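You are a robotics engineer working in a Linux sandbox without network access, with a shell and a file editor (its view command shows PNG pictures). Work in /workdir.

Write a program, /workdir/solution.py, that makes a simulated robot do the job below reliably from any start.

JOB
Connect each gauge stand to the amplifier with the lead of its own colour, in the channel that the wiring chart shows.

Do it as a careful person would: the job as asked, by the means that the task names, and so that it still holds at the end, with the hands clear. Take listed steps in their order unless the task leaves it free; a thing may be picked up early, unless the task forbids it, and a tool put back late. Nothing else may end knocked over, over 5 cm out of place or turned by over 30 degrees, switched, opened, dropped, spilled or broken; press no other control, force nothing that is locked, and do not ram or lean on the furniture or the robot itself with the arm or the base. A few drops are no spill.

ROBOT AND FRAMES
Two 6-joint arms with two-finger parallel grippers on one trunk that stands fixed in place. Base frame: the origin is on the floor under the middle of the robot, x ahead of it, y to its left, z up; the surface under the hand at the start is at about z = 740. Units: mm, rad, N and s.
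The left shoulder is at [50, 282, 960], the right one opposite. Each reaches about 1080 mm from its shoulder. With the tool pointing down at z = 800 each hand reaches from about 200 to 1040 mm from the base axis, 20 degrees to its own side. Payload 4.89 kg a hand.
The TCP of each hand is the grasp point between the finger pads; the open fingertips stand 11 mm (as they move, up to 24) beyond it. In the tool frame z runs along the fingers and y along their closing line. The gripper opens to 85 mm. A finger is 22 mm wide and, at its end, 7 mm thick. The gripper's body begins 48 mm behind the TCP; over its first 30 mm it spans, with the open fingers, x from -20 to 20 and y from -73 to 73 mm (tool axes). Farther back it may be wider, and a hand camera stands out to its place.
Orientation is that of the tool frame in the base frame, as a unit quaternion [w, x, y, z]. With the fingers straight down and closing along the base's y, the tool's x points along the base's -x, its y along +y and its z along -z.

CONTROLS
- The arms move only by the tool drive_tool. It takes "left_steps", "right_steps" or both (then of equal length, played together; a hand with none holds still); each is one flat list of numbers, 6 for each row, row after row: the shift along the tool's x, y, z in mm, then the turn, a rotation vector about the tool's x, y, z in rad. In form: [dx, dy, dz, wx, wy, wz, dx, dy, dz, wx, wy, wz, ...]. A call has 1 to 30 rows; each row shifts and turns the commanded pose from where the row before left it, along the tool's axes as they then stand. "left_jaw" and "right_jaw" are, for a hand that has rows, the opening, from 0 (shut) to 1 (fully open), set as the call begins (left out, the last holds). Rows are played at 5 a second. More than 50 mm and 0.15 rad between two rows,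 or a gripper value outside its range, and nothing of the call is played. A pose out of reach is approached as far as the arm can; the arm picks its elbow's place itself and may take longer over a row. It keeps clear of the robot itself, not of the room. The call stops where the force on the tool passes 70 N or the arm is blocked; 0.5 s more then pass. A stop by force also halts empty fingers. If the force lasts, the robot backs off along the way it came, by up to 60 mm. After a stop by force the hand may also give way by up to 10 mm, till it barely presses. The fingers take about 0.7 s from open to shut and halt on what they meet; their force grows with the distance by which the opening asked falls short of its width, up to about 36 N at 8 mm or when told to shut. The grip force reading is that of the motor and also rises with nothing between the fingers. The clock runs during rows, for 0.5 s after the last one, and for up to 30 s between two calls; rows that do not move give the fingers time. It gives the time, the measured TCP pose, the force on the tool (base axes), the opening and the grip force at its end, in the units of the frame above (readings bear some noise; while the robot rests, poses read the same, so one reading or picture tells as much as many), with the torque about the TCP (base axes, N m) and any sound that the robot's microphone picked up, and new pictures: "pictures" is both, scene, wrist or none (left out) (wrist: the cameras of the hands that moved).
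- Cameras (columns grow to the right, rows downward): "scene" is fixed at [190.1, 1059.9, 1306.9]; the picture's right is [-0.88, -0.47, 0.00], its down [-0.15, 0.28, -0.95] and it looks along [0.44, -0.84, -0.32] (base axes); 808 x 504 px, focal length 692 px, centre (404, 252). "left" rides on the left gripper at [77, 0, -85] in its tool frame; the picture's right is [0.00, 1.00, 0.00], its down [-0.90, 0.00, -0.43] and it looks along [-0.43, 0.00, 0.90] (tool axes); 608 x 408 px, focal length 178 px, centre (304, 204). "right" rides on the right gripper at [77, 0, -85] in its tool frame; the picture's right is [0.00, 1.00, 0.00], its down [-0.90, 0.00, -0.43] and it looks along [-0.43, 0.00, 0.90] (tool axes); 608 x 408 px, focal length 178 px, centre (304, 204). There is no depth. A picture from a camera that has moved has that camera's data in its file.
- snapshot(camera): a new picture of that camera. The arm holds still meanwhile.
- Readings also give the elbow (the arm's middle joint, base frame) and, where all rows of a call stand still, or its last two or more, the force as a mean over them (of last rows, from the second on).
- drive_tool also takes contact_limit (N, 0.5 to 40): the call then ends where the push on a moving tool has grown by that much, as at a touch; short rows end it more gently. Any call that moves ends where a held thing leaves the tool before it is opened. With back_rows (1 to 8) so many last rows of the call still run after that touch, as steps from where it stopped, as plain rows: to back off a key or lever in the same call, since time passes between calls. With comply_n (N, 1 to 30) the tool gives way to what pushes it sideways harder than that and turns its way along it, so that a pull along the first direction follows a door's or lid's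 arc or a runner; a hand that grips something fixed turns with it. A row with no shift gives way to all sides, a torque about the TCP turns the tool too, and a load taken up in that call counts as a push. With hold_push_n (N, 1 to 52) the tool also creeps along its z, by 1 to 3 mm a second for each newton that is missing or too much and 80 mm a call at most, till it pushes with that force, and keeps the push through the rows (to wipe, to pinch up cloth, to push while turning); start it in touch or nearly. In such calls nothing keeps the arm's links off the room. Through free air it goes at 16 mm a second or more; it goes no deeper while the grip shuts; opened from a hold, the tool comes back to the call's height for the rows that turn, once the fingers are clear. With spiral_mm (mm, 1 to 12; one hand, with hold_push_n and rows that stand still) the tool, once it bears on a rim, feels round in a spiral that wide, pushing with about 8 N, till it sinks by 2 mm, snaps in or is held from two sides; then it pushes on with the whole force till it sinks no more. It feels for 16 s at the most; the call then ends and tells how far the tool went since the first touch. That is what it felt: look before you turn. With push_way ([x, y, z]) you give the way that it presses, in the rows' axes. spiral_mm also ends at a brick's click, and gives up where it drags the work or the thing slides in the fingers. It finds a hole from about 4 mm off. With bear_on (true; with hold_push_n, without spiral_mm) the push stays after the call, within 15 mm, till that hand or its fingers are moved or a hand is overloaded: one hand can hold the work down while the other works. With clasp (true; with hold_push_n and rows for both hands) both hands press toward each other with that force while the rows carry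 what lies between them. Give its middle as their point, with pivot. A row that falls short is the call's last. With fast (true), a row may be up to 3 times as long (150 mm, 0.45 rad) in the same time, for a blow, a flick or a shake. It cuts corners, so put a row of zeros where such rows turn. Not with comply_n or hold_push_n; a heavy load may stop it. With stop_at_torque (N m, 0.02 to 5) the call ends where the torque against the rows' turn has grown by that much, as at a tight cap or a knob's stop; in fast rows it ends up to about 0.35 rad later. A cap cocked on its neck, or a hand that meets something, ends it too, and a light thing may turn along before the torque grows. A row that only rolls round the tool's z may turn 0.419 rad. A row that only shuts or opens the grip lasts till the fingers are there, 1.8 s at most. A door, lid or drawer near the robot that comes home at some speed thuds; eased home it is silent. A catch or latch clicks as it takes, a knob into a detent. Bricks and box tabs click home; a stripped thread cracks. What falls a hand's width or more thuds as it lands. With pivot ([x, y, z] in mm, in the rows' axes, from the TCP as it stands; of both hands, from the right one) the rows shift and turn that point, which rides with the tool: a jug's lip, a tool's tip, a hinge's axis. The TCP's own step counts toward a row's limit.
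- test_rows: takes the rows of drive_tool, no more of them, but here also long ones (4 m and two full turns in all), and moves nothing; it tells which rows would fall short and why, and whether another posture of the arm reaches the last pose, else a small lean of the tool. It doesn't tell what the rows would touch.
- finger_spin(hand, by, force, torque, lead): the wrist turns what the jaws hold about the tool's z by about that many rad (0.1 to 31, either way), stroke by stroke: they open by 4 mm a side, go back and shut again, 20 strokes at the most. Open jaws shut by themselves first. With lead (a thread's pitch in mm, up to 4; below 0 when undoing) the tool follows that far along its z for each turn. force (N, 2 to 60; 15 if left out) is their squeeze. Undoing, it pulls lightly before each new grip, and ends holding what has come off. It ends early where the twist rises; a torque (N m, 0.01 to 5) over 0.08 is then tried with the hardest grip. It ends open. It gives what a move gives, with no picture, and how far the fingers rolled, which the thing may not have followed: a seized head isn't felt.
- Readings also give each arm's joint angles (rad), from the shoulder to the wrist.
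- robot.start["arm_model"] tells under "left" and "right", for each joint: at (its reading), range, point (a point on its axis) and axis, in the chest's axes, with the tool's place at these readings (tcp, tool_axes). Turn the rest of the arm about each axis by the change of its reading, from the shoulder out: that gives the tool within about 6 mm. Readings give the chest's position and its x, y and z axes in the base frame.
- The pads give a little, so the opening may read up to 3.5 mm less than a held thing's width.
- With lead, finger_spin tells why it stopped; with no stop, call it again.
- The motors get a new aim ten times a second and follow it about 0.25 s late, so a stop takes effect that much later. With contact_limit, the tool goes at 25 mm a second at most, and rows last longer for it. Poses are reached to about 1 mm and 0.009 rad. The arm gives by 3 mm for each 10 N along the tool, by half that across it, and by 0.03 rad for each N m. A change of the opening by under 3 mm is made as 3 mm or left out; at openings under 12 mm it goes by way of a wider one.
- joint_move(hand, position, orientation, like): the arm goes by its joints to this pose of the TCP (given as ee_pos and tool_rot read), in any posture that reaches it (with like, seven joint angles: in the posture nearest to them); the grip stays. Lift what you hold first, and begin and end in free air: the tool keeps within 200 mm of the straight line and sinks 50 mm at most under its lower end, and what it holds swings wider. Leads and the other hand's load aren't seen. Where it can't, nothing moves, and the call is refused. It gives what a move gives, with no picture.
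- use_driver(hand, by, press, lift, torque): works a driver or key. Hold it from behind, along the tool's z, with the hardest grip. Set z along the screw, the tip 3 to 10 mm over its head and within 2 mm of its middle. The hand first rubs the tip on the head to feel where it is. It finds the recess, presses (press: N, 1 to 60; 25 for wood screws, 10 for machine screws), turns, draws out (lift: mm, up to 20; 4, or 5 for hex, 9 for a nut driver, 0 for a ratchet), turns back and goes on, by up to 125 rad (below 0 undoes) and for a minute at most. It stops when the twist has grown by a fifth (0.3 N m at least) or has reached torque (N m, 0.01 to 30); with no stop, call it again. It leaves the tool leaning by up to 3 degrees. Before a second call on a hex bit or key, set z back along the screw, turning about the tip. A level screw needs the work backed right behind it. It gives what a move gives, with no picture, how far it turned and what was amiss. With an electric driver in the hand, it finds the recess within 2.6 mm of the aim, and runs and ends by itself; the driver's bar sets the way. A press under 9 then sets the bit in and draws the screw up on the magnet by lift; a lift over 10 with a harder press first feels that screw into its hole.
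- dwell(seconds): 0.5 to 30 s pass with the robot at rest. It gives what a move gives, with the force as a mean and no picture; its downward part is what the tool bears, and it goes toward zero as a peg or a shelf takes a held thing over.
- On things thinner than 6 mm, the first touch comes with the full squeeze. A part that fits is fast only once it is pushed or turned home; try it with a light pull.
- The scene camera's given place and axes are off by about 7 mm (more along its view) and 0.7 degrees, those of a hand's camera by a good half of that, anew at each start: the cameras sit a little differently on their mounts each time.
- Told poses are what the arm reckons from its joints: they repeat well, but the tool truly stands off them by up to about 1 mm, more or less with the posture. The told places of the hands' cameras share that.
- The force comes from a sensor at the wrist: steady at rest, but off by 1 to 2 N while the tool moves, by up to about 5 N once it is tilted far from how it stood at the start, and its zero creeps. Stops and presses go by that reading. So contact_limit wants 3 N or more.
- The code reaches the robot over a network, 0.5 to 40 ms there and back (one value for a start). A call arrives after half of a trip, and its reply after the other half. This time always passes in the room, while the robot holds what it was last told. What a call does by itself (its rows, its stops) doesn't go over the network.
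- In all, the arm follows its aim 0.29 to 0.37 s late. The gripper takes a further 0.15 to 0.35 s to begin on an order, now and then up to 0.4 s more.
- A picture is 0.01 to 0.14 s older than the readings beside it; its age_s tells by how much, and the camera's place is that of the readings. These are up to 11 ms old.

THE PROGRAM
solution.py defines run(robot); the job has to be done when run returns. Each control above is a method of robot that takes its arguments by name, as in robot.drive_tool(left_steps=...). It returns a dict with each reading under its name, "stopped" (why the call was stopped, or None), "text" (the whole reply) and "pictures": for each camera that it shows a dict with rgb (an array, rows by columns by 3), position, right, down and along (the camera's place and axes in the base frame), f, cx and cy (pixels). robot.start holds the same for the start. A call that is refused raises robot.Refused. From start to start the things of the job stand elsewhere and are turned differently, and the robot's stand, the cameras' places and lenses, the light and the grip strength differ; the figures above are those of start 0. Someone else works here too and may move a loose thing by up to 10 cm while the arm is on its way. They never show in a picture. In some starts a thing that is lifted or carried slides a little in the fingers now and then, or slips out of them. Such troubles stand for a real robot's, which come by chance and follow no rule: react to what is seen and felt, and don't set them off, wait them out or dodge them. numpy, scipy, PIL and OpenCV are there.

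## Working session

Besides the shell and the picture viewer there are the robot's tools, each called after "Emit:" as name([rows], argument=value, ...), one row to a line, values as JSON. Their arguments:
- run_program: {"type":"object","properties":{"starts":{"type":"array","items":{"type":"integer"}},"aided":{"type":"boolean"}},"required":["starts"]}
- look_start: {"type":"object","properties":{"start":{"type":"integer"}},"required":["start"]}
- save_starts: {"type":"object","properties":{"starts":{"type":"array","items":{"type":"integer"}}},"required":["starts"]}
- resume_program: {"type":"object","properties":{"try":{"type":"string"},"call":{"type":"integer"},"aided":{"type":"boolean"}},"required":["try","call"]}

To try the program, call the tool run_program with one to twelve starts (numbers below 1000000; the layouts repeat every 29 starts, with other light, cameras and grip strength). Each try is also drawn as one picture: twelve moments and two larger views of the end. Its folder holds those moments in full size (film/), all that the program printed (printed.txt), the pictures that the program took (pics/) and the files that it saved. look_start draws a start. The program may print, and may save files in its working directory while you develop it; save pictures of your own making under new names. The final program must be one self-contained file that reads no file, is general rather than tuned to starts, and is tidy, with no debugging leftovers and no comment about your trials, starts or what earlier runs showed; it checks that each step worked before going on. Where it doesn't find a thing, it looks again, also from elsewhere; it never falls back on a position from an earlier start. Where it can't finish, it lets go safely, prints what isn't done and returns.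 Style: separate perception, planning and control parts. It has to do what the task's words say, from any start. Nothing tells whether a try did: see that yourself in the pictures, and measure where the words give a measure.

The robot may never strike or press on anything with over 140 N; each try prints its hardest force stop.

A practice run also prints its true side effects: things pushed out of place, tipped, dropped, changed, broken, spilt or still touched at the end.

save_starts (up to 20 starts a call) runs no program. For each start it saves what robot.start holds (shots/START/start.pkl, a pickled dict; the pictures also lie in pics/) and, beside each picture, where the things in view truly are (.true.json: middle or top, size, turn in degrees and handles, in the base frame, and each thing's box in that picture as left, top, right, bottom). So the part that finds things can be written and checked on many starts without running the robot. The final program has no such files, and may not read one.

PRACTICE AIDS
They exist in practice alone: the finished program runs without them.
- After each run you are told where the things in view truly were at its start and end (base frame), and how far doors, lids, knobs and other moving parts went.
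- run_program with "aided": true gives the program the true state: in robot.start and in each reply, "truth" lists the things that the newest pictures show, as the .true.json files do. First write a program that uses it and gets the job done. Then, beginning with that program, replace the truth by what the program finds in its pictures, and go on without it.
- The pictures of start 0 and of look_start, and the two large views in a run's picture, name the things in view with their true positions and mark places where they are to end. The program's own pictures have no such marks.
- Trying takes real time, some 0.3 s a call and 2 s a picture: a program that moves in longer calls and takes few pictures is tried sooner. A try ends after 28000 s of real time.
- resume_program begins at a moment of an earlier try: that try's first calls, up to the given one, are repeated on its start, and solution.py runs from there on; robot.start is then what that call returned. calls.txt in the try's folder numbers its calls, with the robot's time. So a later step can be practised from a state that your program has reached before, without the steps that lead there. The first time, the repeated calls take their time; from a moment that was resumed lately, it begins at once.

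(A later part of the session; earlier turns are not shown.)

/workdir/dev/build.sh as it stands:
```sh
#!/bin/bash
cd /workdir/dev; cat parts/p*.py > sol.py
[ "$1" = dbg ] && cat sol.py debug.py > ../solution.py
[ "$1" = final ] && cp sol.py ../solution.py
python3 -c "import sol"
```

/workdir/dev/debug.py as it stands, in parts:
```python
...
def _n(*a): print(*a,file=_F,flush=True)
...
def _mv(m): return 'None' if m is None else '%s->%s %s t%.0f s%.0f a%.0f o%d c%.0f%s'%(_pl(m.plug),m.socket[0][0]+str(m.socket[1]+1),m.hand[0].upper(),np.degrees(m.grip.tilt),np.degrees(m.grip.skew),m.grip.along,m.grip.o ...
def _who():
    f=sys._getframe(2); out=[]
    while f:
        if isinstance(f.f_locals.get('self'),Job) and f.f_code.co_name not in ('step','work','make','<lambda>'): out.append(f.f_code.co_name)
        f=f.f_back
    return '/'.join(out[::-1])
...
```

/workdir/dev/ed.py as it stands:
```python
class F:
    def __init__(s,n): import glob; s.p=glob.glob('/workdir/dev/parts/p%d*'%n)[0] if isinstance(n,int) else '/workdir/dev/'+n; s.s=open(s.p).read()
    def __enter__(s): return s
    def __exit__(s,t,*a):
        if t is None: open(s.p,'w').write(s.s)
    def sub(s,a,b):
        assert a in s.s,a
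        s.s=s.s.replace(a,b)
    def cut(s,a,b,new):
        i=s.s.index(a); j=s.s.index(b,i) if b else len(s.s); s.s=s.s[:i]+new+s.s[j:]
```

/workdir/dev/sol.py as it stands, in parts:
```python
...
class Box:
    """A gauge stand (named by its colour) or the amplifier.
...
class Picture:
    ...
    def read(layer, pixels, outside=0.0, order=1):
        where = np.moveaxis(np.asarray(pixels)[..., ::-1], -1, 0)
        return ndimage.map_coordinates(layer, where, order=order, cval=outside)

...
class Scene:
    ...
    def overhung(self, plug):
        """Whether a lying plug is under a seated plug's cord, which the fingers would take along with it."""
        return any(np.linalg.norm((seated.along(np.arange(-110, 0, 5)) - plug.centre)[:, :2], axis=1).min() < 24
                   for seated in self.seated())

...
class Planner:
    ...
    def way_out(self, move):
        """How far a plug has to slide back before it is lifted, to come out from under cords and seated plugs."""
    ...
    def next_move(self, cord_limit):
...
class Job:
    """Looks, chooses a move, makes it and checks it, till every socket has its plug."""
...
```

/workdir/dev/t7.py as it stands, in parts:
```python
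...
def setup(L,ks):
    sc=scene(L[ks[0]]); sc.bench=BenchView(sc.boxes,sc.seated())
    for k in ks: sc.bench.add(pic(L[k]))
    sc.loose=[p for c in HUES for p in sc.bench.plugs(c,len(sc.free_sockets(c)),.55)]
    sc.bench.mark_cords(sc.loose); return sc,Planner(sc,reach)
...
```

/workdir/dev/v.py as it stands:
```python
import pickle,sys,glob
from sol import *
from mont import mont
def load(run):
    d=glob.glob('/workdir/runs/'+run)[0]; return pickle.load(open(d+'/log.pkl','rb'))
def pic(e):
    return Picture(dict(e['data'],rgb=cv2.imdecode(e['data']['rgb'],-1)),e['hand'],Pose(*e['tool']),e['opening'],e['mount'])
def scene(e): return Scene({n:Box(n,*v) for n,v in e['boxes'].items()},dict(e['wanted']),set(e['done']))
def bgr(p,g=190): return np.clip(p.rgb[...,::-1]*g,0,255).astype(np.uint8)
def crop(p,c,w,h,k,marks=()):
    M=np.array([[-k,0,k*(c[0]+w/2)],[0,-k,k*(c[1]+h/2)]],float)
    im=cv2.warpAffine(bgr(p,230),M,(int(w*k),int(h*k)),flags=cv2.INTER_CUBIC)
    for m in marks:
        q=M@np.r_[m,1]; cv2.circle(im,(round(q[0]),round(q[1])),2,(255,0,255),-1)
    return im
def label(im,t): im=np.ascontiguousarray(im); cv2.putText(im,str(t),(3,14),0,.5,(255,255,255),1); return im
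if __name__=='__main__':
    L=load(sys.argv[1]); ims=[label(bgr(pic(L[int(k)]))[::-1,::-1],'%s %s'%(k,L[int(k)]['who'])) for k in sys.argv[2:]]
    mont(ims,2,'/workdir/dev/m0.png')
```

View /workdir/dev/m0.png

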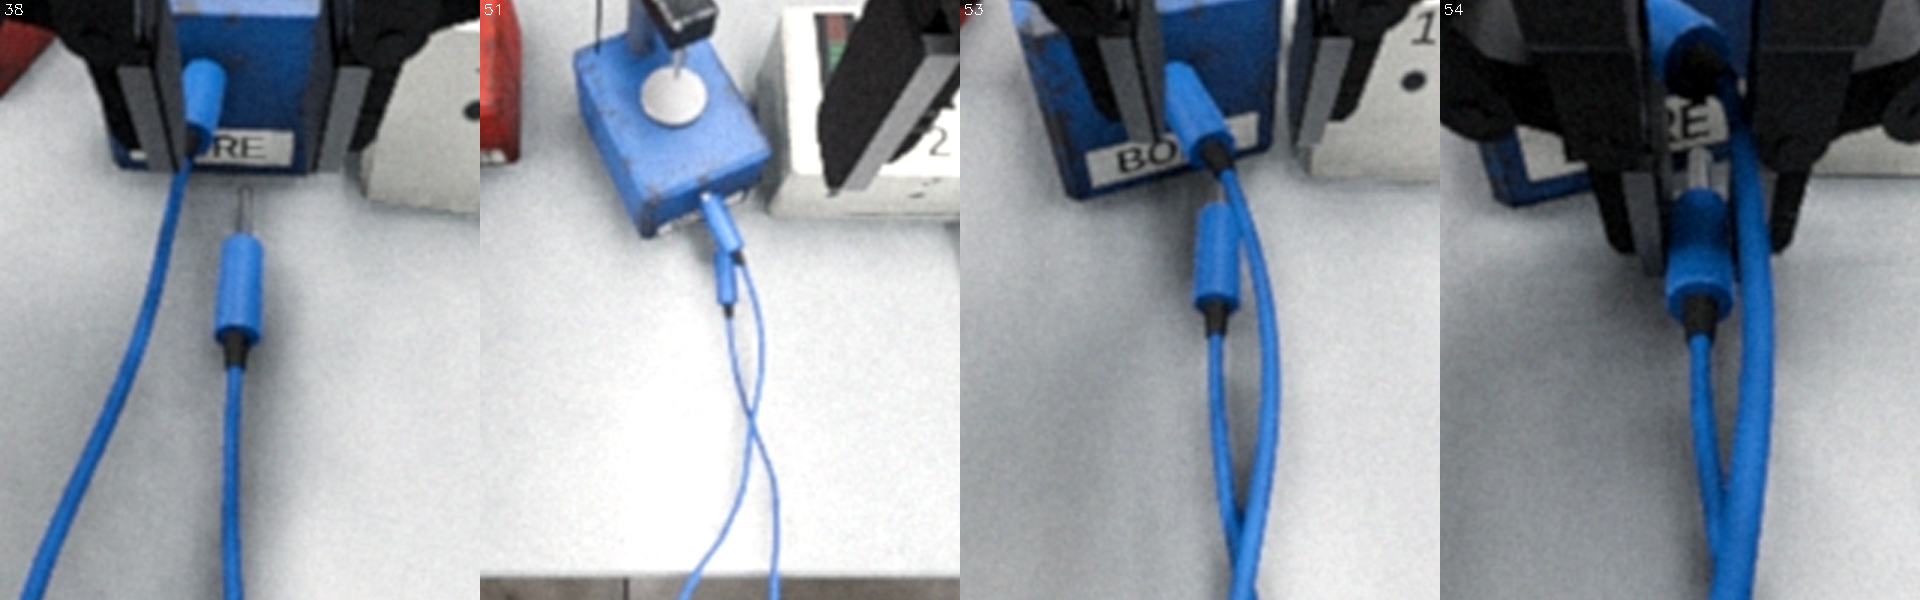

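```bash
cd /workdir/dev; cat > e9.py <<'E'
from ed import F
with F(5) as f:
    f.sub('''                  and np.linalg.norm(move.plug.centre - plug.centre) < 8}
''','''                  and np.linalg.norm(move.plug.centre - plug.centre) < 8}
        cord_limit = self.cord_limit + 50 * self.scene.overhung(plug)   # a cord in the air gives way
''')
    f.sub("sum() <= self.cord_limit):","sum() <= cord_limit):")
E
python3 e9.py; ./build.sh; cat > t25.py <<'E'
from t7 import *
from t7 import _mv
L=load('018_start149')
for ks in ([36,37],[36,37,38],[51,52],[51,52,53]):
    sc,pl=setup(L,ks); m=pl.next_move(3); print(ks,_mv(m),pl.way_out(m))
E
python3 t25.py
cat > preset.py <<'E'
# preset.py RUN PIC : debug build that starts with the state logged at that picture
import sys
from v import *
L=load(sys.argv[1]); k=int(sys.argv[2]); e=L[k]; m={x['hand']:x['mount'].tolist() for x in L[:k+2]}
src=open('sol.py').read()+open('debug.py').read()+f'''
_j2=Job.__init__
def _j3(self,robot):
    _j2(self,robot); sc=self.scene
    sc.boxes={{n:Box(n,*v) for n,v in { {n:tuple(map(float,v)) for n,v in e['boxes'].items()} }.items()}}
    sc.wanted={ {(a,int(b)):c for (a,b),c in e['wanted'].items()} }; sc.filled={ {(a,int(b)) for a,b in e['done']} or 'set()' }; sc.home=set(sc.filled); self.surveyed=True
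    for h,v in {m}.items(): self.arms.mounts[h][:]=v
Job.__init__=_j3
'''
open('../solution.py','w').write(src)
E
python3 preset.py 018_start149 36; tail -8 ../solution.py
```

```text
[36, 37] b(835,90,11|0.82)->a4 L t20 s0 a-42 o20 c166 RELAYb(784,40,11|0.00) 98.5
[36, 37, 38] b(836,91,8|0.99)->a4 L t20 s0 a-42 o20 c166 RELAYb(784,40,8|0.00) 98.5
[51, 52] b(846,84,2|0.84)->a4 L t13 s0 a-42 o20 c178 RELAYb(796,0,2|0.00) 98.5
[51, 52, 53] b(851,85,-1|0.82)->a4 L t20 s0 a-60 o20 c186 RELAYb(808,120,-1|0.00) 116.5

_j2=Job.__init__
def _j3(self,robot):
    _j2(self,robot); sc=self.scene
    sc.boxes={n:Box(n,*v) for n,v in {'amplifier': (884.7060817886967, -47.726258983915436, -0.01672912446813248), 'red': (924.8560702551632, 261.62815231934275, 0.03515017753059371), 'yellow': (920.2866440319436, -242.45247313470514, -0.1107500823065519), 'green': (872.6965403699809, -363.5999631702874, -0.20596253913730056), 'blue': (889.7161689475199, 113.23886307252118, 0.11146034968879723)}.items()}
    sc.wanted={('red', 0): 'red', ('amplifier', 1): 'red', ('yellow', 0): 'yellow', ('amplifier', 0): 'yellow', ('green', 0): 'green', ('amplifier', 2): 'green', ('blue', 0): 'blue', ('amplifier', 3): 'blue'}; sc.filled={('green', 0), ('blue', 0), ('amplifier', 2)}; sc.home=set(sc.filled); self.surveyed=True
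    for h,v in {'left': [-2.143706472442671, 2.9409565508245286, 4.2732808478877935, -0.0031486143600113125, -0.0010771203707900135, -0.00012456359705802713], 'right': [-0.17302038250393356, 0.16813419170006763, 3.579400605837813, 0.003314657912719631, 0.0041797156105695295, -0.0034278359786053163]}.items(): self.arms.mounts[h][:]=v
Job.__init__=_j3
```

```bash
cd /workdir/dev; cat >> debug.py <<'E'
_step=Job.step
def _st(self):
    try: return _step(self)
    except Trouble: raise
    except Exception: _n('TROUBLE BUG',traceback.format_exc()); print('BUG'); raise
Job.step=_st
E
sed -i "s/    _j2(self,robot); sc=self.scene/    _j2(self,robot); sc=self.scene\n    if robot.start['time']<50: return/" preset.py; python3 preset.py 018_start149 36; python3 -c "import ast;ast.parse(open('/workdir/solution.py').read())"
```

```text
(no output)
```

Emit:
resume_program(try="018_start149", call=165)

```text
start 149: the program ran to its end; ended at 991 s after 325 calls; force stops 0; side effects: none; picture: runs/021_start149/film.png
truly, at the start (base frame, mm): red lead middle [754.0, -279.0, 743.0]; red plug middle [727.0, -125.0, 747.0], turned 8.0 degrees; red plug middle [769.0, -124.0, 747.0], turned 8.0 degrees; blue lead middle [872.0, 240.0, 743.0]; blue plug middle [809.0, 101.0, 747.0], turned -21.0 degrees; blue plug middle [847.0, 84.0, 747.0], turned 156.0 degrees; yellow lead middle [755.0, 131.0, 743.0]; yellow plug middle [733.0, -23.0, 747.0], turned 173.0 degrees; yellow plug middle [775.0, -23.0, 747.0], turned 4.0 degrees; green lead middle [853.0, -366.0, 743.0]; green plug middle [822.0, -228.0, 747.0], turned 31.0 degrees; green plug middle [860.0, -210.0, 747.0], turned -157.0 degrees; gauge stand middle [980.0, 264.0, 834.0], turned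 -88.0 degrees; gauge stand middle [945.0, 121.0, 834.0], turned -83.0 degrees; gauge stand middle [928.0, -375.0, 834.0], turned -102.0 degrees; gauge stand middle [976.0, -247.0, 834.0], turned -95.0 degrees
truly, at the end (base frame, mm): red lead middle [786.0, 126.0, 764.0]; red plug middle [878.0, -22.0, 785.0], turned -5.0 degrees; red plug middle [917.0, 262.0, 785.0], turned 93.0 degrees; blue lead middle [740.0, -11.0, 756.0]; blue plug middle [876.0, -122.0, 785.0], turned -92.0 degrees; blue plug middle [882.0, 113.0, 785.0], turned -91.0 degrees; yellow lead middle [779.0, -109.0, 767.0]; yellow plug middle [879.0, 28.0, 785.0], turned 109.0 degrees; yellow plug middle [913.0, -241.0, 785.0], turned 84.0 degrees; green lead middle [747.0, -197.0, 759.0]; green plug middle [877.0, -72.0, 785.0], turned -89.0 degrees; green plug middle [865.0, -361.0, 785.0], turned -96.0 degrees
All four stands are connected.
```

```bash
cd /workdir; cat runs/021_start149/printed.txt; grep -v "^ " runs/021_start149/notes.txt | cut -c1-170 | head -40; cd dev; python3 top.py 021_start149
```

```text
All four stands are connected.
look_over_bench [1.2s] (True, {'g1': np.float64(1.0), 'a3': np.float64(1.0), 'b1': np.float64(2.5)})
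next_clearing [0.0s] None
next_move [0.8s] lim3 b(835,91,11|0.85)->a4 L t20 s0 a-42 o20 c166 RELAYb(784,40,11|0.00)   of r(756,-526,101|0.86) r(797,-521,101|0.83) y(763,425,-99|0.72) y(805,424,-99
replan [0.9s] b(839,92,9|0.99)->a4 L t20 s0 a-42 o20 c166 RELAYb(784,40,9|0.00)
way_out [0.0s] 98
look_over_bench [1.2s] (True, {'g1': np.float64(1.0), 'a3': np.float64(-0.0), 'b1': np.float64(2.5)})
next_clearing [0.0s] None
next_move [0.0s] lim3 b(788,37,8|0.87)->a4 R t20 s0 a0 o29 c0   of r(756,-528,101|0.88) r(797,-522,101|0.82) y(764,425,-100|0.75) y(805,423,-99|0.72) b(788,37,8|0.87)
replan [0.0s] b(790,36,8|1.02)->a4 R t20 s0 a0 o29 c0
see_held [0.0s] [-1.3, -0.4, 0.7, -2.3]
way_out [0.0s] 0
see_held [0.0s] [0.1, -0.1, 0.5, 0.6]
socket_offset [0.0s] [-0.3, -0.1]
press [0.3s] ('right', 20, ([966.0, -46.0, 838.0], [-40.0, 35.0, 0.0]))
look_over_bench [0.8s] (True, {'g1': np.float64(1.5), 'a3': np.float64(-0.0), 'a4': np.float64(1.0), 'b1': np.float64(2.0)})
next_clearing [0.0s] None
next_move [0.0s] lim3 y(763,426,-100|0.73)->a1 L t20 s0 a0 o29 c0   of r(756,-527,101|0.86) r(797,-522,101|0.85) y(763,426,-100|0.73) y(805,424,-99|0.67)
replan [0.0s] y(762,423,-100|0.97)->a1 L t20 s0 a0 o29 c0
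see_held [0.0s] [0.1, -0.6, 0.3, 0.9]
way_out [0.0s] 0
see_held [0.0s] [-0.5, -0.1, -1.8, 0.0]
socket_offset [0.0s] [-0.1, 0.0]
press [0.3s] ('left', 20, ([968.0, -16.0, 838.0], [65.0, 35.0, 0.0]))
look_over_bench [0.6s] (True, {'b1': np.float64(2.5), 'a3': np.float64(0.5), 'g1': np.float64(1.0), 'a4': np.float64(1.5), 'a1': np.float64(1.5)})
next_clearing [0.0s] None
next_move [1.2s] lim3 y(860,353,45|0.89)->y1 L t20 s0 a0 o29 c120 RELAYy(808,220,45|0.00)   of r(756,-526,101|0.86) r(796,-522,100|0.83) y(860,353,45|0.89)
replan [1.5s] y(859,353,45|1.07)->y1 L t20 s0 a0 o29 c120 RELAYy(808,220,45|0.00)
way_out [0.0s] 0
look_over_bench [0.9s] (True, {'b1': np.float64(2.5), 'a3': np.float64(-0.0), 'g1': np.float64(1.0), 'a4': np.float64(1.5), 'a1': np.float64(0.5)})
next_clearing [0.0s] None
next_move [0.0s] lim3 y(808,221,46|0.82)->y1 R t20 s0 a0 o29 c0   of r(756,-526,102|0.87) r(796,-522,100|0.84) y(808,221,46|0.82)
replan [0.0s] y(807,220,44|1.08)->y1 R t20 s0 a0 o29 c0
see_held [0.0s] [0.3, -0.3, 0.0, -0.1]
way_out [0.0s] 0
see_held [0.0s] [0.1, -0.1, 0.4, 0.3]
socket_offset [0.0s] [0.1, -0.0]
press [0.0s] ('right', 20, None)
look_over_bench [0.6s] (True, {'y1': np.float64(2.5), 'b1': np.float64(2.5), 'a3': np.float64(0.5), 'g1': np.float64(1.5), 'a4': np.float64(1.5), 'a1': np.float64(1.0)})
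next_clearing [0.0s] None
next_move [1.0s] lim3 r(755,-527,101|0.88)->a2 R t20 s0 a33 o21 c156 RELAYr(724,-480,101|0.00)   of r(755,-527,101|0.88) r(796,-521,101|0.83)Traceback (most recent call last):
  File "/workdir/dev/top.py", line 24, in <module>
    mont([label(view(L,k,.55),k) for k in ks[:14]],2,'/workdir/dev/m0.png')
    ~~~~^^^^^^^^^^^^^^^^^^^^^^^^^^^^^^^^^^^^^^^^^^^^^^^^^^^^^^^^^^^^^^^^^^^
  File "/workdir/dev/mont.py", line 3, in mont
    h=max(i.shape[0] for i in ims); w=max(i.shape[1] for i in ims)
ValueError: max() iterable argument is empty
```

View /workdir/dev/m0.png

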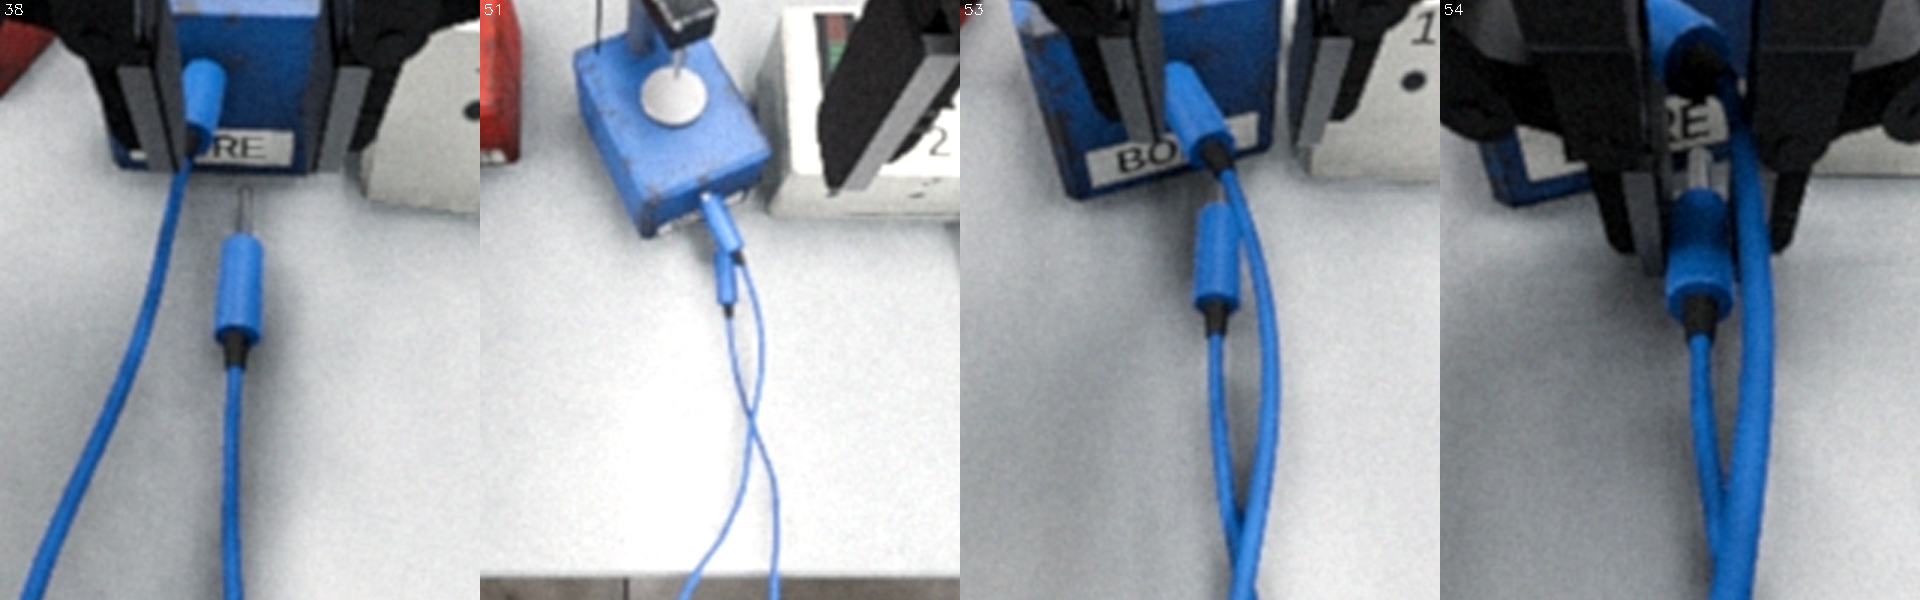

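```bash
cd /workdir/dev; sed -i "s/not in ('step','work','make','<lambda>')/not in ('step','work','make','<lambda>','_st','_depth')/" debug.py; ./build.sh dbg; grep -c "_j3" ../solution.py
```

```text
0
```

Emit:
run_program(starts=[180,190,192,195,196,197,198,199,201,202,178,175])

```text
start 180: the program ran to its end; ended at 1003 s after 471 calls; force stops 0; side effects: none; picture: runs/022_start180/film.png
truly, at the start (base frame, mm): red lead middle [675.0, -320.0, 743.0]; red plug middle [671.0, -165.0, 747.0], turned -1.0 degrees; red plug middle [713.0, -169.0, 747.0], turned 0.0 degrees; blue lead middle [841.0, 135.0, 743.0]; blue plug middle [775.0, 2.0, 747.0], turned -30.0 degrees; blue plug middle [810.0, -20.0, 747.0], turned 146.0 degrees; yellow lead middle [705.0, 96.0, 743.0]; yellow plug middle [654.0, -51.0, 747.0], turned 162.0 degrees; yellow plug middle [695.0, -60.0, 747.0], turned -7.0 degrees; green lead middle [845.0, -283.0, 743.0]; green plug middle [791.0, -146.0, 747.0], turned 33.0 degrees; green plug middle [828.0, -126.0, 747.0], turned -153.0 degrees; gauge stand middle [940.0, -396.0, 834.0], turned -97.0 degrees; gauge stand middle [925.0, -285.0, 834.0], turned -93.0 degrees
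truly, at the end (base frame, mm): red lead middle [759.0, 65.0, 766.0]; red plug middle [875.0, -74.0, 785.0], turned 73.0 degrees; red plug middle [873.0, 212.0, 785.0], turned -82.0 degrees; blue lead middle [722.0, -59.0, 759.0]; blue plug middle [863.0, -173.0, 785.0], turned -102.0 degrees; blue plug middle [858.0, 71.0, 785.0], turned -94.0 degrees; yellow lead middle [752.0, -142.0, 766.0]; yellow plug middle [880.0, -24.0, 785.0], turned -119.0 degrees; yellow plug middle [861.0, -281.0, 785.0], turned 88.0 degrees; green lead middle [749.0, -249.0, 772.0]; green plug middle [868.0, -123.0, 785.0], turned -98.0 degrees; green plug middle [877.0, -389.0, 785.0], turned 82.0 degrees
Trying again: the red plug sits askew in the fingers.
All four stands are connected.

start 190: the program ran to its end; ended at 925 s after 441 calls; force stops 0; side effects: none; picture: runs/022_start190/film.png
truly, at the start (base frame, mm): red lead middle [729.0, -155.0, 743.0]; red plug middle [725.0, 1.0, 747.0], turned -1.0 degrees; red plug middle [767.0, -3.0, 747.0], turned 0.0 degrees; blue lead middle [809.0, 285.0, 743.0]; blue plug middle [799.0, 130.0, 747.0], turned 10.0 degrees; blue plug middle [841.0, 133.0, 747.0], turned -178.0 degrees; yellow lead middle [706.0, 318.0, 743.0]; yellow plug middle [705.0, 162.0, 747.0], turned -179.0 degrees; yellow plug middle [747.0, 168.0, 747.0], turned 12.0 degrees; green lead middle [813.0, -201.0, 743.0]; green plug middle [804.0, -46.0, 747.0], turned 2.0 degrees; green plug middle [846.0, -49.0, 747.0], turned 173.0 degrees; gauge stand middle [929.0, 224.0, 834.0], turned -79.0 degrees; gauge stand middle [964.0, 349.0, 834.0], turned -99.0 degrees; gauge amplifier middle [932.0, 48.0, 776.0], turned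 -89.0 degrees
truly, at the end (base frame, mm): red lead middle [775.0, 222.0, 765.0]; red plug middle [869.0, 72.0, 785.0], turned -54.0 degrees; red plug middle [901.0, 359.0, 785.0], turned 85.0 degrees; blue lead middle [729.0, 85.0, 757.0]; blue plug middle [870.0, -28.0, 785.0], turned -100.0 degrees; blue plug middle [867.0, 212.0, 785.0], turned -81.0 degrees; yellow lead middle [752.0, -5.0, 764.0]; yellow plug middle [868.0, 122.0, 785.0], turned 125.0 degrees; yellow plug middle [878.0, -129.0, 785.0], turned -98.0 degrees; green lead middle [759.0, -115.0, 760.0]; green plug middle [870.0, 22.0, 785.0], turned -87.0 degrees; green plug middle [919.0, -233.0, 785.0], turned -96.0 degrees
All four stands are connected.

start 192: the program ran to its end; ended at 912 s after 438 calls; force stops 0; side effects: none; picture: runs/022_start192/film.png
truly, at the start (base frame, mm): red lead middle [649.0, -304.0, 743.0]; red plug middle [664.0, -148.0, 747.0], turned -12.0 degrees; red plug middle [705.0, -158.0, 747.0], turned -2.0 degrees; blue lead middle [740.0, 227.0, 743.0]; blue plug middle [750.0, 71.0, 747.0], turned 17.0 degrees; blue plug middle [790.0, 79.0, 747.0], turned -171.0 degrees; yellow lead middle [666.0, 148.0, 743.0]; yellow plug middle [644.0, -6.0, 747.0], turned 173.0 degrees; yellow plug middle [687.0, -6.0, 747.0], turned 4.0 degrees; green lead middle [724.0, -208.0, 743.0]; green plug middle [738.0, -52.0, 747.0], turned -24.0 degrees; green plug middle [774.0, -74.0, 747.0], turned 146.0 degrees; gauge stand middle [945.0, 253.0, 834.0], turned -100.0 degrees; gauge stand middle [918.0, 128.0, 834.0], turned -104.0 degrees
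truly, at the end (base frame, mm): red lead middle [740.0, 131.0, 771.0]; red plug middle [843.0, -25.0, 785.0], turned -90.0 degrees; red plug middle [881.0, 264.0, 785.0], turned -104.0 degrees; blue lead middle [718.0, 23.0, 758.0]; blue plug middle [841.0, -125.0, 785.0], turned -97.0 degrees; blue plug middle [856.0, 144.0, 785.0], turned -114.0 degrees; yellow lead middle [721.0, -102.0, 763.0]; yellow plug middle [844.0, 25.0, 785.0], turned -102.0 degrees; yellow plug middle [834.0, -237.0, 785.0], turned 93.0 degrees; green lead middle [706.0, -210.0, 759.0]; green plug middle [842.0, -75.0, 785.0], turned -87.0 degrees; green plug middle [831.0, -351.0, 785.0], turned 60.0 degrees
All four stands are connected.

start 195: the program ran to its end; ended at 916 s after 416 calls; force stops 0; side effects: none; picture: runs/022_start195/film.png
truly, at the start (base frame, mm): red lead middle [755.0, -221.0, 743.0]; red plug middle [718.0, -69.0, 747.0], turned 12.0 degrees; red plug middle [760.0, -65.0, 747.0], turned 12.0 degrees; blue lead middle [844.0, 248.0, 743.0]; blue plug middle [808.0, 97.0, 747.0], turned 0.0 degrees; blue plug middle [850.0, 93.0, 747.0], turned 172.0 degrees; yellow lead middle [785.0, 363.0, 743.0]; yellow plug middle [713.0, 225.0, 747.0], turned 153.0 degrees; yellow plug middle [753.0, 210.0, 747.0], turned -16.0 degrees; green lead middle [841.0, -202.0, 743.0]; green plug middle [803.0, -55.0, 747.0], turned 17.0 degrees; green plug middle [844.0, -44.0, 747.0], turned -167.0 degrees
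truly, at the end (base frame, mm): red lead middle [759.0, 199.0, 772.0]; red plug middle [872.0, 75.0, 785.0], turned 61.0 degrees; red plug middle [889.0, 337.0, 785.0], turned 107.0 degrees; blue lead middle [745.0, 110.0, 768.0]; blue plug middle [873.0, -25.0, 785.0], turned -90.0 degrees; blue plug middle [882.0, 234.0, 785.0], turned 82.0 degrees; yellow lead middle [779.0, -24.0, 771.0]; yellow plug middle [872.0, 125.0, 785.0], turned -94.0 degrees; yellow plug middle [917.0, -146.0, 785.0], turned 107.0 degrees; green lead middle [750.0, -116.0, 777.0]; green plug middle [872.0, 25.0, 785.0], turned -92.0 degrees; green plug middle [871.0, -259.0, 785.0], turned -98.0 degrees
All four stands are connected.

start 196: the program ran to its end; ended at 783 s after 370 calls; force stops 0; side effects: none; picture: runs/022_start196/film.png
truly, at the start (base frame, mm): red lead middle [769.0, -92.0, 743.0]; red plug middle [720.0, 52.0, 747.0], turned 21.0 degrees; red plug middle [760.0, 66.0, 747.0], turned 20.0 degrees; blue lead middle [833.0, 312.0, 743.0]; blue plug middle [806.0, 158.0, 747.0], turned 4.0 degrees; blue plug middle [848.0, 157.0, 747.0], turned 176.0 degrees; yellow lead middle [747.0, 383.0, 743.0]; yellow plug middle [722.0, 229.0, 747.0], turned 172.0 degrees; yellow plug middle [764.0, 228.0, 747.0], turned 3.0 degrees; green lead middle [828.0, -199.0, 743.0]; green plug middle [799.0, -46.0, 747.0], turned 12.0 degrees; green plug middle [841.0, -44.0, 747.0], turned 179.0 degrees; gauge stand middle [926.0, 293.0, 834.0], turned -87.0 degrees; gauge stand middle [989.0, 405.0, 834.0], turned -91.0 degrees; gauge stand middle [938.0, -226.0, 834.0], turned -98.0 degrees; gauge stand middle [944.0, -96.0, 834.0], turned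 -96.0 degrees
truly, at the end (base frame, mm): red lead middle [776.0, 271.0, 770.0]; red plug middle [874.0, 124.0, 785.0], turned -86.0 degrees; red plug middle [926.0, 406.0, 785.0], turned 88.0 degrees; blue lead middle [736.0, 147.0, 757.0]; blue plug middle [877.0, 24.0, 785.0], turned 151.0 degrees; blue plug middle [861.0, 290.0, 785.0], turned 94.0 degrees; yellow lead middle [757.0, 44.0, 765.0]; yellow plug middle [873.0, 173.0, 785.0], turned 170.0 degrees; yellow plug middle [881.0, -90.0, 785.0], turned 90.0 degrees; green lead middle [748.0, -72.0, 769.0]; green plug middle [875.0, 73.0, 785.0], turned -90.0 degrees; green plug middle [875.0, -218.0, 785.0], turned -97.0 degrees
All four stands are connected.

start 197: the program ran to its end; ended at 1032 s after 599 calls; force stops 0; side effects: none; picture: runs/022_start197/film.png
truly, at the start (base frame, mm): red lead middle [702.0, -167.0, 743.0]; red plug middle [673.0, -14.0, 747.0], turned 9.0 degrees; red plug middle [715.0, -12.0, 747.0], turned 9.0 degrees; blue lead middle [786.0, 269.0, 743.0]; blue plug middle [749.0, 119.0, 747.0], turned -8.0 degrees; blue plug middle [790.0, 112.0, 747.0], turned 169.0 degrees; yellow lead middle [718.0, 370.0, 743.0]; yellow plug middle [685.0, 218.0, 747.0], turned 169.0 degrees; yellow plug middle [727.0, 214.0, 747.0], turned -1.0 degrees; green lead middle [772.0, -146.0, 743.0]; green plug middle [751.0, 8.0, 747.0], turned 6.0 degrees; green plug middle [793.0, 8.0, 747.0], turned 177.0 degrees; gauge stand middle [873.0, 410.0, 834.0], turned -81.0 degrees; gauge stand middle [879.0, -78.0, 834.0], turned -100.0 degrees; gauge stand middle [886.0, 268.0, 834.0], turned -98.0 degrees; gauge stand middle [983.0, -207.0, 834.0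], turned -117.0 degrees
truly, at the end (base frame, mm): red lead middle [699.0, 251.0, 764.0]; red plug middle [816.0, 120.0, 785.0], turned 84.0 degrees; red plug middle [810.0, 400.0, 785.0], turned 102.0 degrees; blue lead middle [705.0, 152.0, 762.0]; blue plug middle [823.0, 276.0, 785.0], turned 100.0 degrees; blue plug middle [819.0, 20.0, 785.0], turned -90.0 degrees; yellow lead middle [669.0, 90.0, 754.0]; yellow plug middle [814.0, 170.0, 785.0], turned -164.0 degrees; yellow plug middle [768.0, -54.0, 748.0], turned -111.0 degrees; green lead middle [745.0, -63.0, 758.0]; green plug middle [817.0, 70.0, 785.0], turned 4.0 degrees; green plug middle [926.0, -178.0, 785.0], turned 62.0 degrees; gauge stand middle [873.0, 410.0, 834.0], turned -81.0 degrees
Trying again: the yellow plug did not snap home.
Trying again: the yellow plug did not snap home.
Trying again: the yellow plug did not snap home.
Trying again: no plug that can be taken was found.
Trying again: no plug that can be taken was found.
Trying again: no plug that can be taken was found.
Trying again: no plug that can be taken was found.
Trying again: no plug that can be taken was found.
Trying again: no plug that can be taken was found.
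Not done: the yellow lead is not in the yellow stand.

start 198: the program ran to its end; ended at 786 s after 394 calls; force stops 0; side effects: none; picture: runs/022_start198/film.png
truly, at the start (base frame, mm): red lead middle [645.0, -268.0, 743.0]; red plug middle [618.0, -114.0, 747.0], turned 8.0 degrees; red plug middle [660.0, -113.0, 747.0], turned 9.0 degrees; blue lead middle [727.0, 253.0, 743.0]; blue plug middle [700.0, 100.0, 747.0], turned 3.0 degrees; blue plug middle [741.0, 98.0, 747.0], turned 176.0 degrees; yellow lead middle [643.0, 311.0, 743.0]; yellow plug middle [608.0, 159.0, 747.0], turned 168.0 degrees; yellow plug middle [650.0, 155.0, 747.0], turned -1.0 degrees; green lead middle [714.0, -161.0, 743.0]; green plug middle [694.0, -6.0, 747.0], turned 6.0 degrees; green plug middle [737.0, -7.0, 747.0], turned 177.0 degrees; gauge stand middle [898.0, 189.0, 834.0], turned -81.0 degrees; gauge stand middle [886.0, 299.0, 834.0], turned -92.0 degrees; gauge amplifier middle [834.0, -6.0, 776.0], turned -84.0 degrees; gauge stand middle [844.0, -317.0, 834.0], turned -95.0 degrees
truly, at the end (base frame, mm): red lead middle [687.0, 161.0, 764.0]; red plug middle [768.0, 12.0, 785.0], turned -6.0 degrees; red plug middle [821.0, 301.0, 785.0], turned 84.0 degrees; blue lead middle [674.0, 50.0, 760.0]; blue plug middle [777.0, -87.0, 785.0], turned -88.0 degrees; blue plug middle [835.0, 179.0, 785.0], turned -89.0 degrees; yellow lead middle [663.0, -71.0, 764.0]; yellow plug middle [762.0, 62.0, 785.0], turned -102.0 degrees; yellow plug middle [807.0, -189.0, 785.0], turned -112.0 degrees; green lead middle [642.0, -175.0, 759.0]; green plug middle [773.0, -38.0, 785.0], turned -83.0 degrees; green plug middle [780.0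, -311.0, 785.0], turned -94.0 degrees; gauge stand middle [844.0, -317.0, 834.0], turned -95.0 degrees
All four stands are connected.

start 199: the program ran to its end; ended at 891 s after 420 calls; force stops 0; side effects: none; picture: runs/022_start199/film.png
truly, at the start (base frame, mm): red lead middle [706.0, -181.0, 743.0]; red plug middle [657.0, -34.0, 747.0], turned 16.0 degrees; red plug middle [698.0, -26.0, 747.0], turned 17.0 degrees; blue lead middle [794.0, 331.0, 743.0]; blue plug middle [774.0, 182.0, 747.0], turned -7.0 degrees; blue plug middle [815.0, 175.0, 747.0], turned 169.0 degrees; yellow lead middle [679.0, 296.0, 743.0]; yellow plug middle [680.0, 141.0, 747.0], turned -179.0 degrees; yellow plug middle [721.0, 147.0, 747.0], turned 12.0 degrees; green lead middle [791.0, -117.0, 743.0]; green plug middle [755.0, 28.0, 747.0], turned 22.0 degrees; green plug middle [795.0, 41.0, 747.0], turned -164.0 degrees; gauge stand middle [882.0, 280.0, 834.0], turned -77.0 degrees; gauge stand middle [908.0, 400.0, 834.0], turned -79.0 degrees; gauge amplifier middle [900.0, 98.0, 776.0], turned -90.0 degrees
truly, at the end (base frame, mm): red lead middle [722.0, 251.0, 764.0]; red plug middle [837.0, 123.0, 785.0], turned 60.0 degrees; red plug middle [845.0, 389.0, 785.0], turned 102.0 degrees; blue lead middle [692.0, 117.0, 760.0]; blue plug middle [836.0, 23.0, 785.0], turned 94.0 degrees; blue plug middle [818.0, 267.0, 785.0], turned 103.0 degrees; yellow lead middle [719.0, 45.0, 766.0]; yellow plug middle [836.0, 173.0, 785.0], turned 94.0 degrees; yellow plug middle [840.0, -77.0, 785.0], turned 99.0 degrees; green lead middle [696.0, -37.0, 773.0]; green plug middle [836.0, 73.0, 785.0], turned -91.0 degrees; green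 plug middle [815.0, -178.0, 785.0], turned -49.0 degrees
All four stands are connected.

start 201: the program ran to its end; ended at 755 s after 392 calls; force stops 0; side effects: none; picture: runs/022_start201/film.png
truly, at the start (base frame, mm): red lead middle [649.0, -274.0, 743.0]; red plug middle [629.0, -119.0, 747.0], turned 5.0 degrees; red plug middle [671.0, -120.0, 747.0], turned 6.0 degrees; blue lead middle [736.0, 249.0, 743.0]; blue plug middle [701.0, 97.0, 747.0], turned 1.0 degrees; blue plug middle [743.0, 93.0, 747.0], turned 173.0 degrees; yellow lead middle [653.0, 247.0, 743.0]; yellow plug middle [617.0, 96.0, 747.0], turned 168.0 degrees; yellow plug middle [659.0, 91.0, 747.0], turned -2.0 degrees; green lead middle [738.0, -211.0, 743.0]; green plug middle [721.0, -59.0, 747.0], turned 8.0 degrees; green plug middle [763.0, -55.0, 747.0], turned -176.0 degrees; gauge stand middle [840.0, 187.0, 834.0], turned -91.0 degrees; gauge stand middle [842.0, 326.0, 834.0], turned -76.0 degrees; gauge amplifier middle [847.0, 12.0, 776.0], turned -90.0 degrees; gauge stand middle [829.0, -195.0, 834.0], turned -97.0 degrees
truly, at the end (base frame, mm): red lead middle [664.0, 164.0, 764.0]; red plug middle [784.0, 36.0, 785.0], turned 72.0 degrees; red plug middle [780.0, 310.0, 785.0], turned 104.0 degrees; blue lead middle [644.0, 61.0, 757.0]; blue plug middle [784.0, -64.0, 785.0], turned -143.0 degrees; blue plug middle [776.0, 188.0, 785.0], turned -93.0 degrees; yellow lead middle [659.0, -43.0, 763.0]; yellow plug middle [783.0, 86.0, 785.0], turned 101.0 degrees; yellow plug middle [766.0, -187.0, 785.0], turned 88.0 degrees; green lead middle [693.0, -158.0, 761.0]; green plug middle [817.0, -303.0, 785.0], turned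 -95.0 degrees; green plug middle [783.0, -14.0, 785.0], turned 86.0 degrees; gauge stand middle [842.0, 326.0, 834.0], turned -76.0 degrees
All four stands are connected.

start 202: the program ran to its end; ended at 875 s after 445 calls; force stops 0; side effects: none; picture: runs/022_start202/film.png
truly, at the start (base frame, mm): red lead middle [634.0, -268.0, 743.0]; red plug middle [614.0, -114.0, 747.0], turned 5.0 degrees; red plug middle [656.0, -114.0, 747.0], turned 6.0 degrees; blue lead middle [725.0, 166.0, 743.0]; blue plug middle [707.0, 14.0, 747.0], turned -2.0 degrees; blue plug middle [750.0, 10.0, 747.0], turned 179.0 degrees; yellow lead middle [649.0, 145.0, 743.0]; yellow plug middle [622.0, -12.0, 747.0], turned 0.0 degrees; yellow plug middle [665.0, -5.0, 747.0], turned 2.0 degrees; green lead middle [710.0, -331.0, 743.0]; green plug middle [707.0, -176.0, 747.0], turned 0.0 degrees; green plug middle [749.0, -180.0, 747.0], turned 171.0 degrees; gauge stand middle [856.0, -239.0, 834.0], turned -116.0 degrees; gauge stand middle [850.0, -372.0, 834.0], turned -105.0 degrees; gauge amplifier middle [841.0, -50.0, 776.0], turned -92.0 degrees; gauge stand middle [827.0, 123.0, 834.0], turned -99.0 degrees
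truly, at the end (base frame, mm): red lead middle [668.0, 111.0, 765.0]; red plug middle [779.0, -22.0, 785.0], turned 69.0 degrees; red plug middle [789.0, 248.0, 785.0], turned 91.0 degrees; blue lead middle [634.0, 9.0, 758.0]; blue plug middle [775.0, -122.0, 785.0], turned 121.0 degrees; blue plug middle [764.0, 132.0, 785.0], turned 88.0 degrees; yellow lead middle [665.0, -83.0, 766.0]; yellow plug middle [781.0, 27.0, 785.0], turned 105.0 degrees; yellow plug middle [798.0, -211.0, 785.0], turned 65.0 degrees; green lead middle [654.0, -209.0, 770.0]; green plug middle [777.0, -73.0, 785.0], turned -93.0 degrees; green plug middle [788.0, -355.0, 785.0], turned 69.0 degrees; gauge stand middle [850.0, -372.0, 834.0], turned -105.0 degrees
All four stands are connected.

start 178: the program ran to its end; ended at 1066 s after 511 calls; force stops 0; side effects: none; picture: runs/022_start178/film.png
truly, at the start (base frame, mm): red lead middle [754.0, -279.0, 743.0]; red plug middle [727.0, -125.0, 747.0], turned 8.0 degrees; red plug middle [769.0, -124.0, 747.0], turned 8.0 degrees; blue lead middle [872.0, 240.0, 743.0]; blue plug middle [809.0, 101.0, 747.0], turned -21.0 degrees; blue plug middle [847.0, 84.0, 747.0], turned 156.0 degrees; yellow lead middle [755.0, 131.0, 743.0]; yellow plug middle [733.0, -23.0, 747.0], turned 173.0 degrees; yellow plug middle [775.0, -23.0, 747.0], turned 4.0 degrees; green lead middle [853.0, -366.0, 743.0]; green plug middle [822.0, -228.0, 747.0], turned 31.0 degrees; green plug middle [860.0, -210.0, 747.0], turned -157.0 degrees
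truly, at the end (base frame, mm): red lead middle [784.0, 124.0, 765.0]; red plug middle [878.0, -22.0, 785.0], turned -89.0 degrees; red plug middle [916.0, 261.0, 785.0], turned 93.0 degrees; blue lead middle [740.0, -13.0, 757.0]; blue plug middle [876.0, -122.0, 785.0], turned -94.0 degrees; blue plug middle [882.0, 113.0, 785.0], turned -92.0 degrees; yellow lead middle [778.0, -110.0, 768.0]; yellow plug middle [878.0, 28.0, 785.0], turned -161.0 degrees; yellow plug middle [912.0, -241.0, 785.0], turned 85.0 degrees; green lead middle [747.0, -196.0, 760.0]; green plug middle [877.0, -72.0, 785.0], turned -89.0 degrees; green plug middle [865.0, -361.0, 785.0], turned 75.0 degrees
Trying again: the red plug is not where it was.
Trying again: the red plug is not where it was.
Trying again: the red plug is not where it was.
All four stands are connected.

start 175: the program ran to its end; ended at 929 s after 409 calls; force stops 0; side effects: none; picture: runs/022_start175/film.png
truly, at the start (base frame, mm): red lead middle [586.0, -271.0, 742.0]; red plug middle [605.0, -116.0, 747.0], turned -15.0 degrees; red plug middle [645.0, -127.0, 747.0], turned -15.0 degrees; blue lead middle [768.0, 269.0, 743.0]; blue plug middle [755.0, 114.0, 747.0], turned 9.0 degrees; blue plug middle [797.0, 116.0, 747.0], turned -179.0 degrees; yellow lead middle [579.0, 125.0, 736.0]; yellow plug middle [634.0, -20.0, 747.0], turned -148.0 degrees; yellow plug middle [670.0, 1.0, 747.0], turned -149.0 degrees; green lead middle [791.0, -370.0, 743.0]; green plug middle [742.0, -223.0, 747.0], turned 17.0 degrees; green plug middle [784.0, -215.0, 747.0], turned -172.0 degrees; gauge stand middle [880.0, 268.0, 834.0], turned -88.0 degrees; gauge stand middle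 [879.0, -230.0, 834.0], turned -104.0 degrees; gauge stand middle [905.0, 143.0, 834.0], turned -85.0 degrees; gauge amplifier middle [836.0, -50.0, 776.0], turned -90.0 degrees
truly, at the end (base frame, mm): red lead middle [676.0, 125.0, 770.0]; red plug middle [773.0, -25.0, 785.0], turned -79.0 degrees; red plug middle [815.0, 266.0, 785.0], turned 91.0 degrees; blue lead middle [674.0, 20.0, 760.0]; blue plug middle [772.0, -125.0, 785.0], turned -92.0 degrees; blue plug middle [841.0, 138.0, 785.0], turned -87.0 degrees; yellow lead middle [674.0, -98.0, 764.0]; yellow plug middle [773.0, 25.0, 785.0], turned -106.0 degrees; yellow plug middle [818.0, -215.0, 785.0], turned 83.0 degrees; green lead middle [683.0, -225.0, 758.0]; green plug middle [772.0, -75.0, 785.0], turned -68.0 degrees; green plug middle [850.0, -357.0, 785.0], turned 67.0 degrees
All four stands are connected.
```

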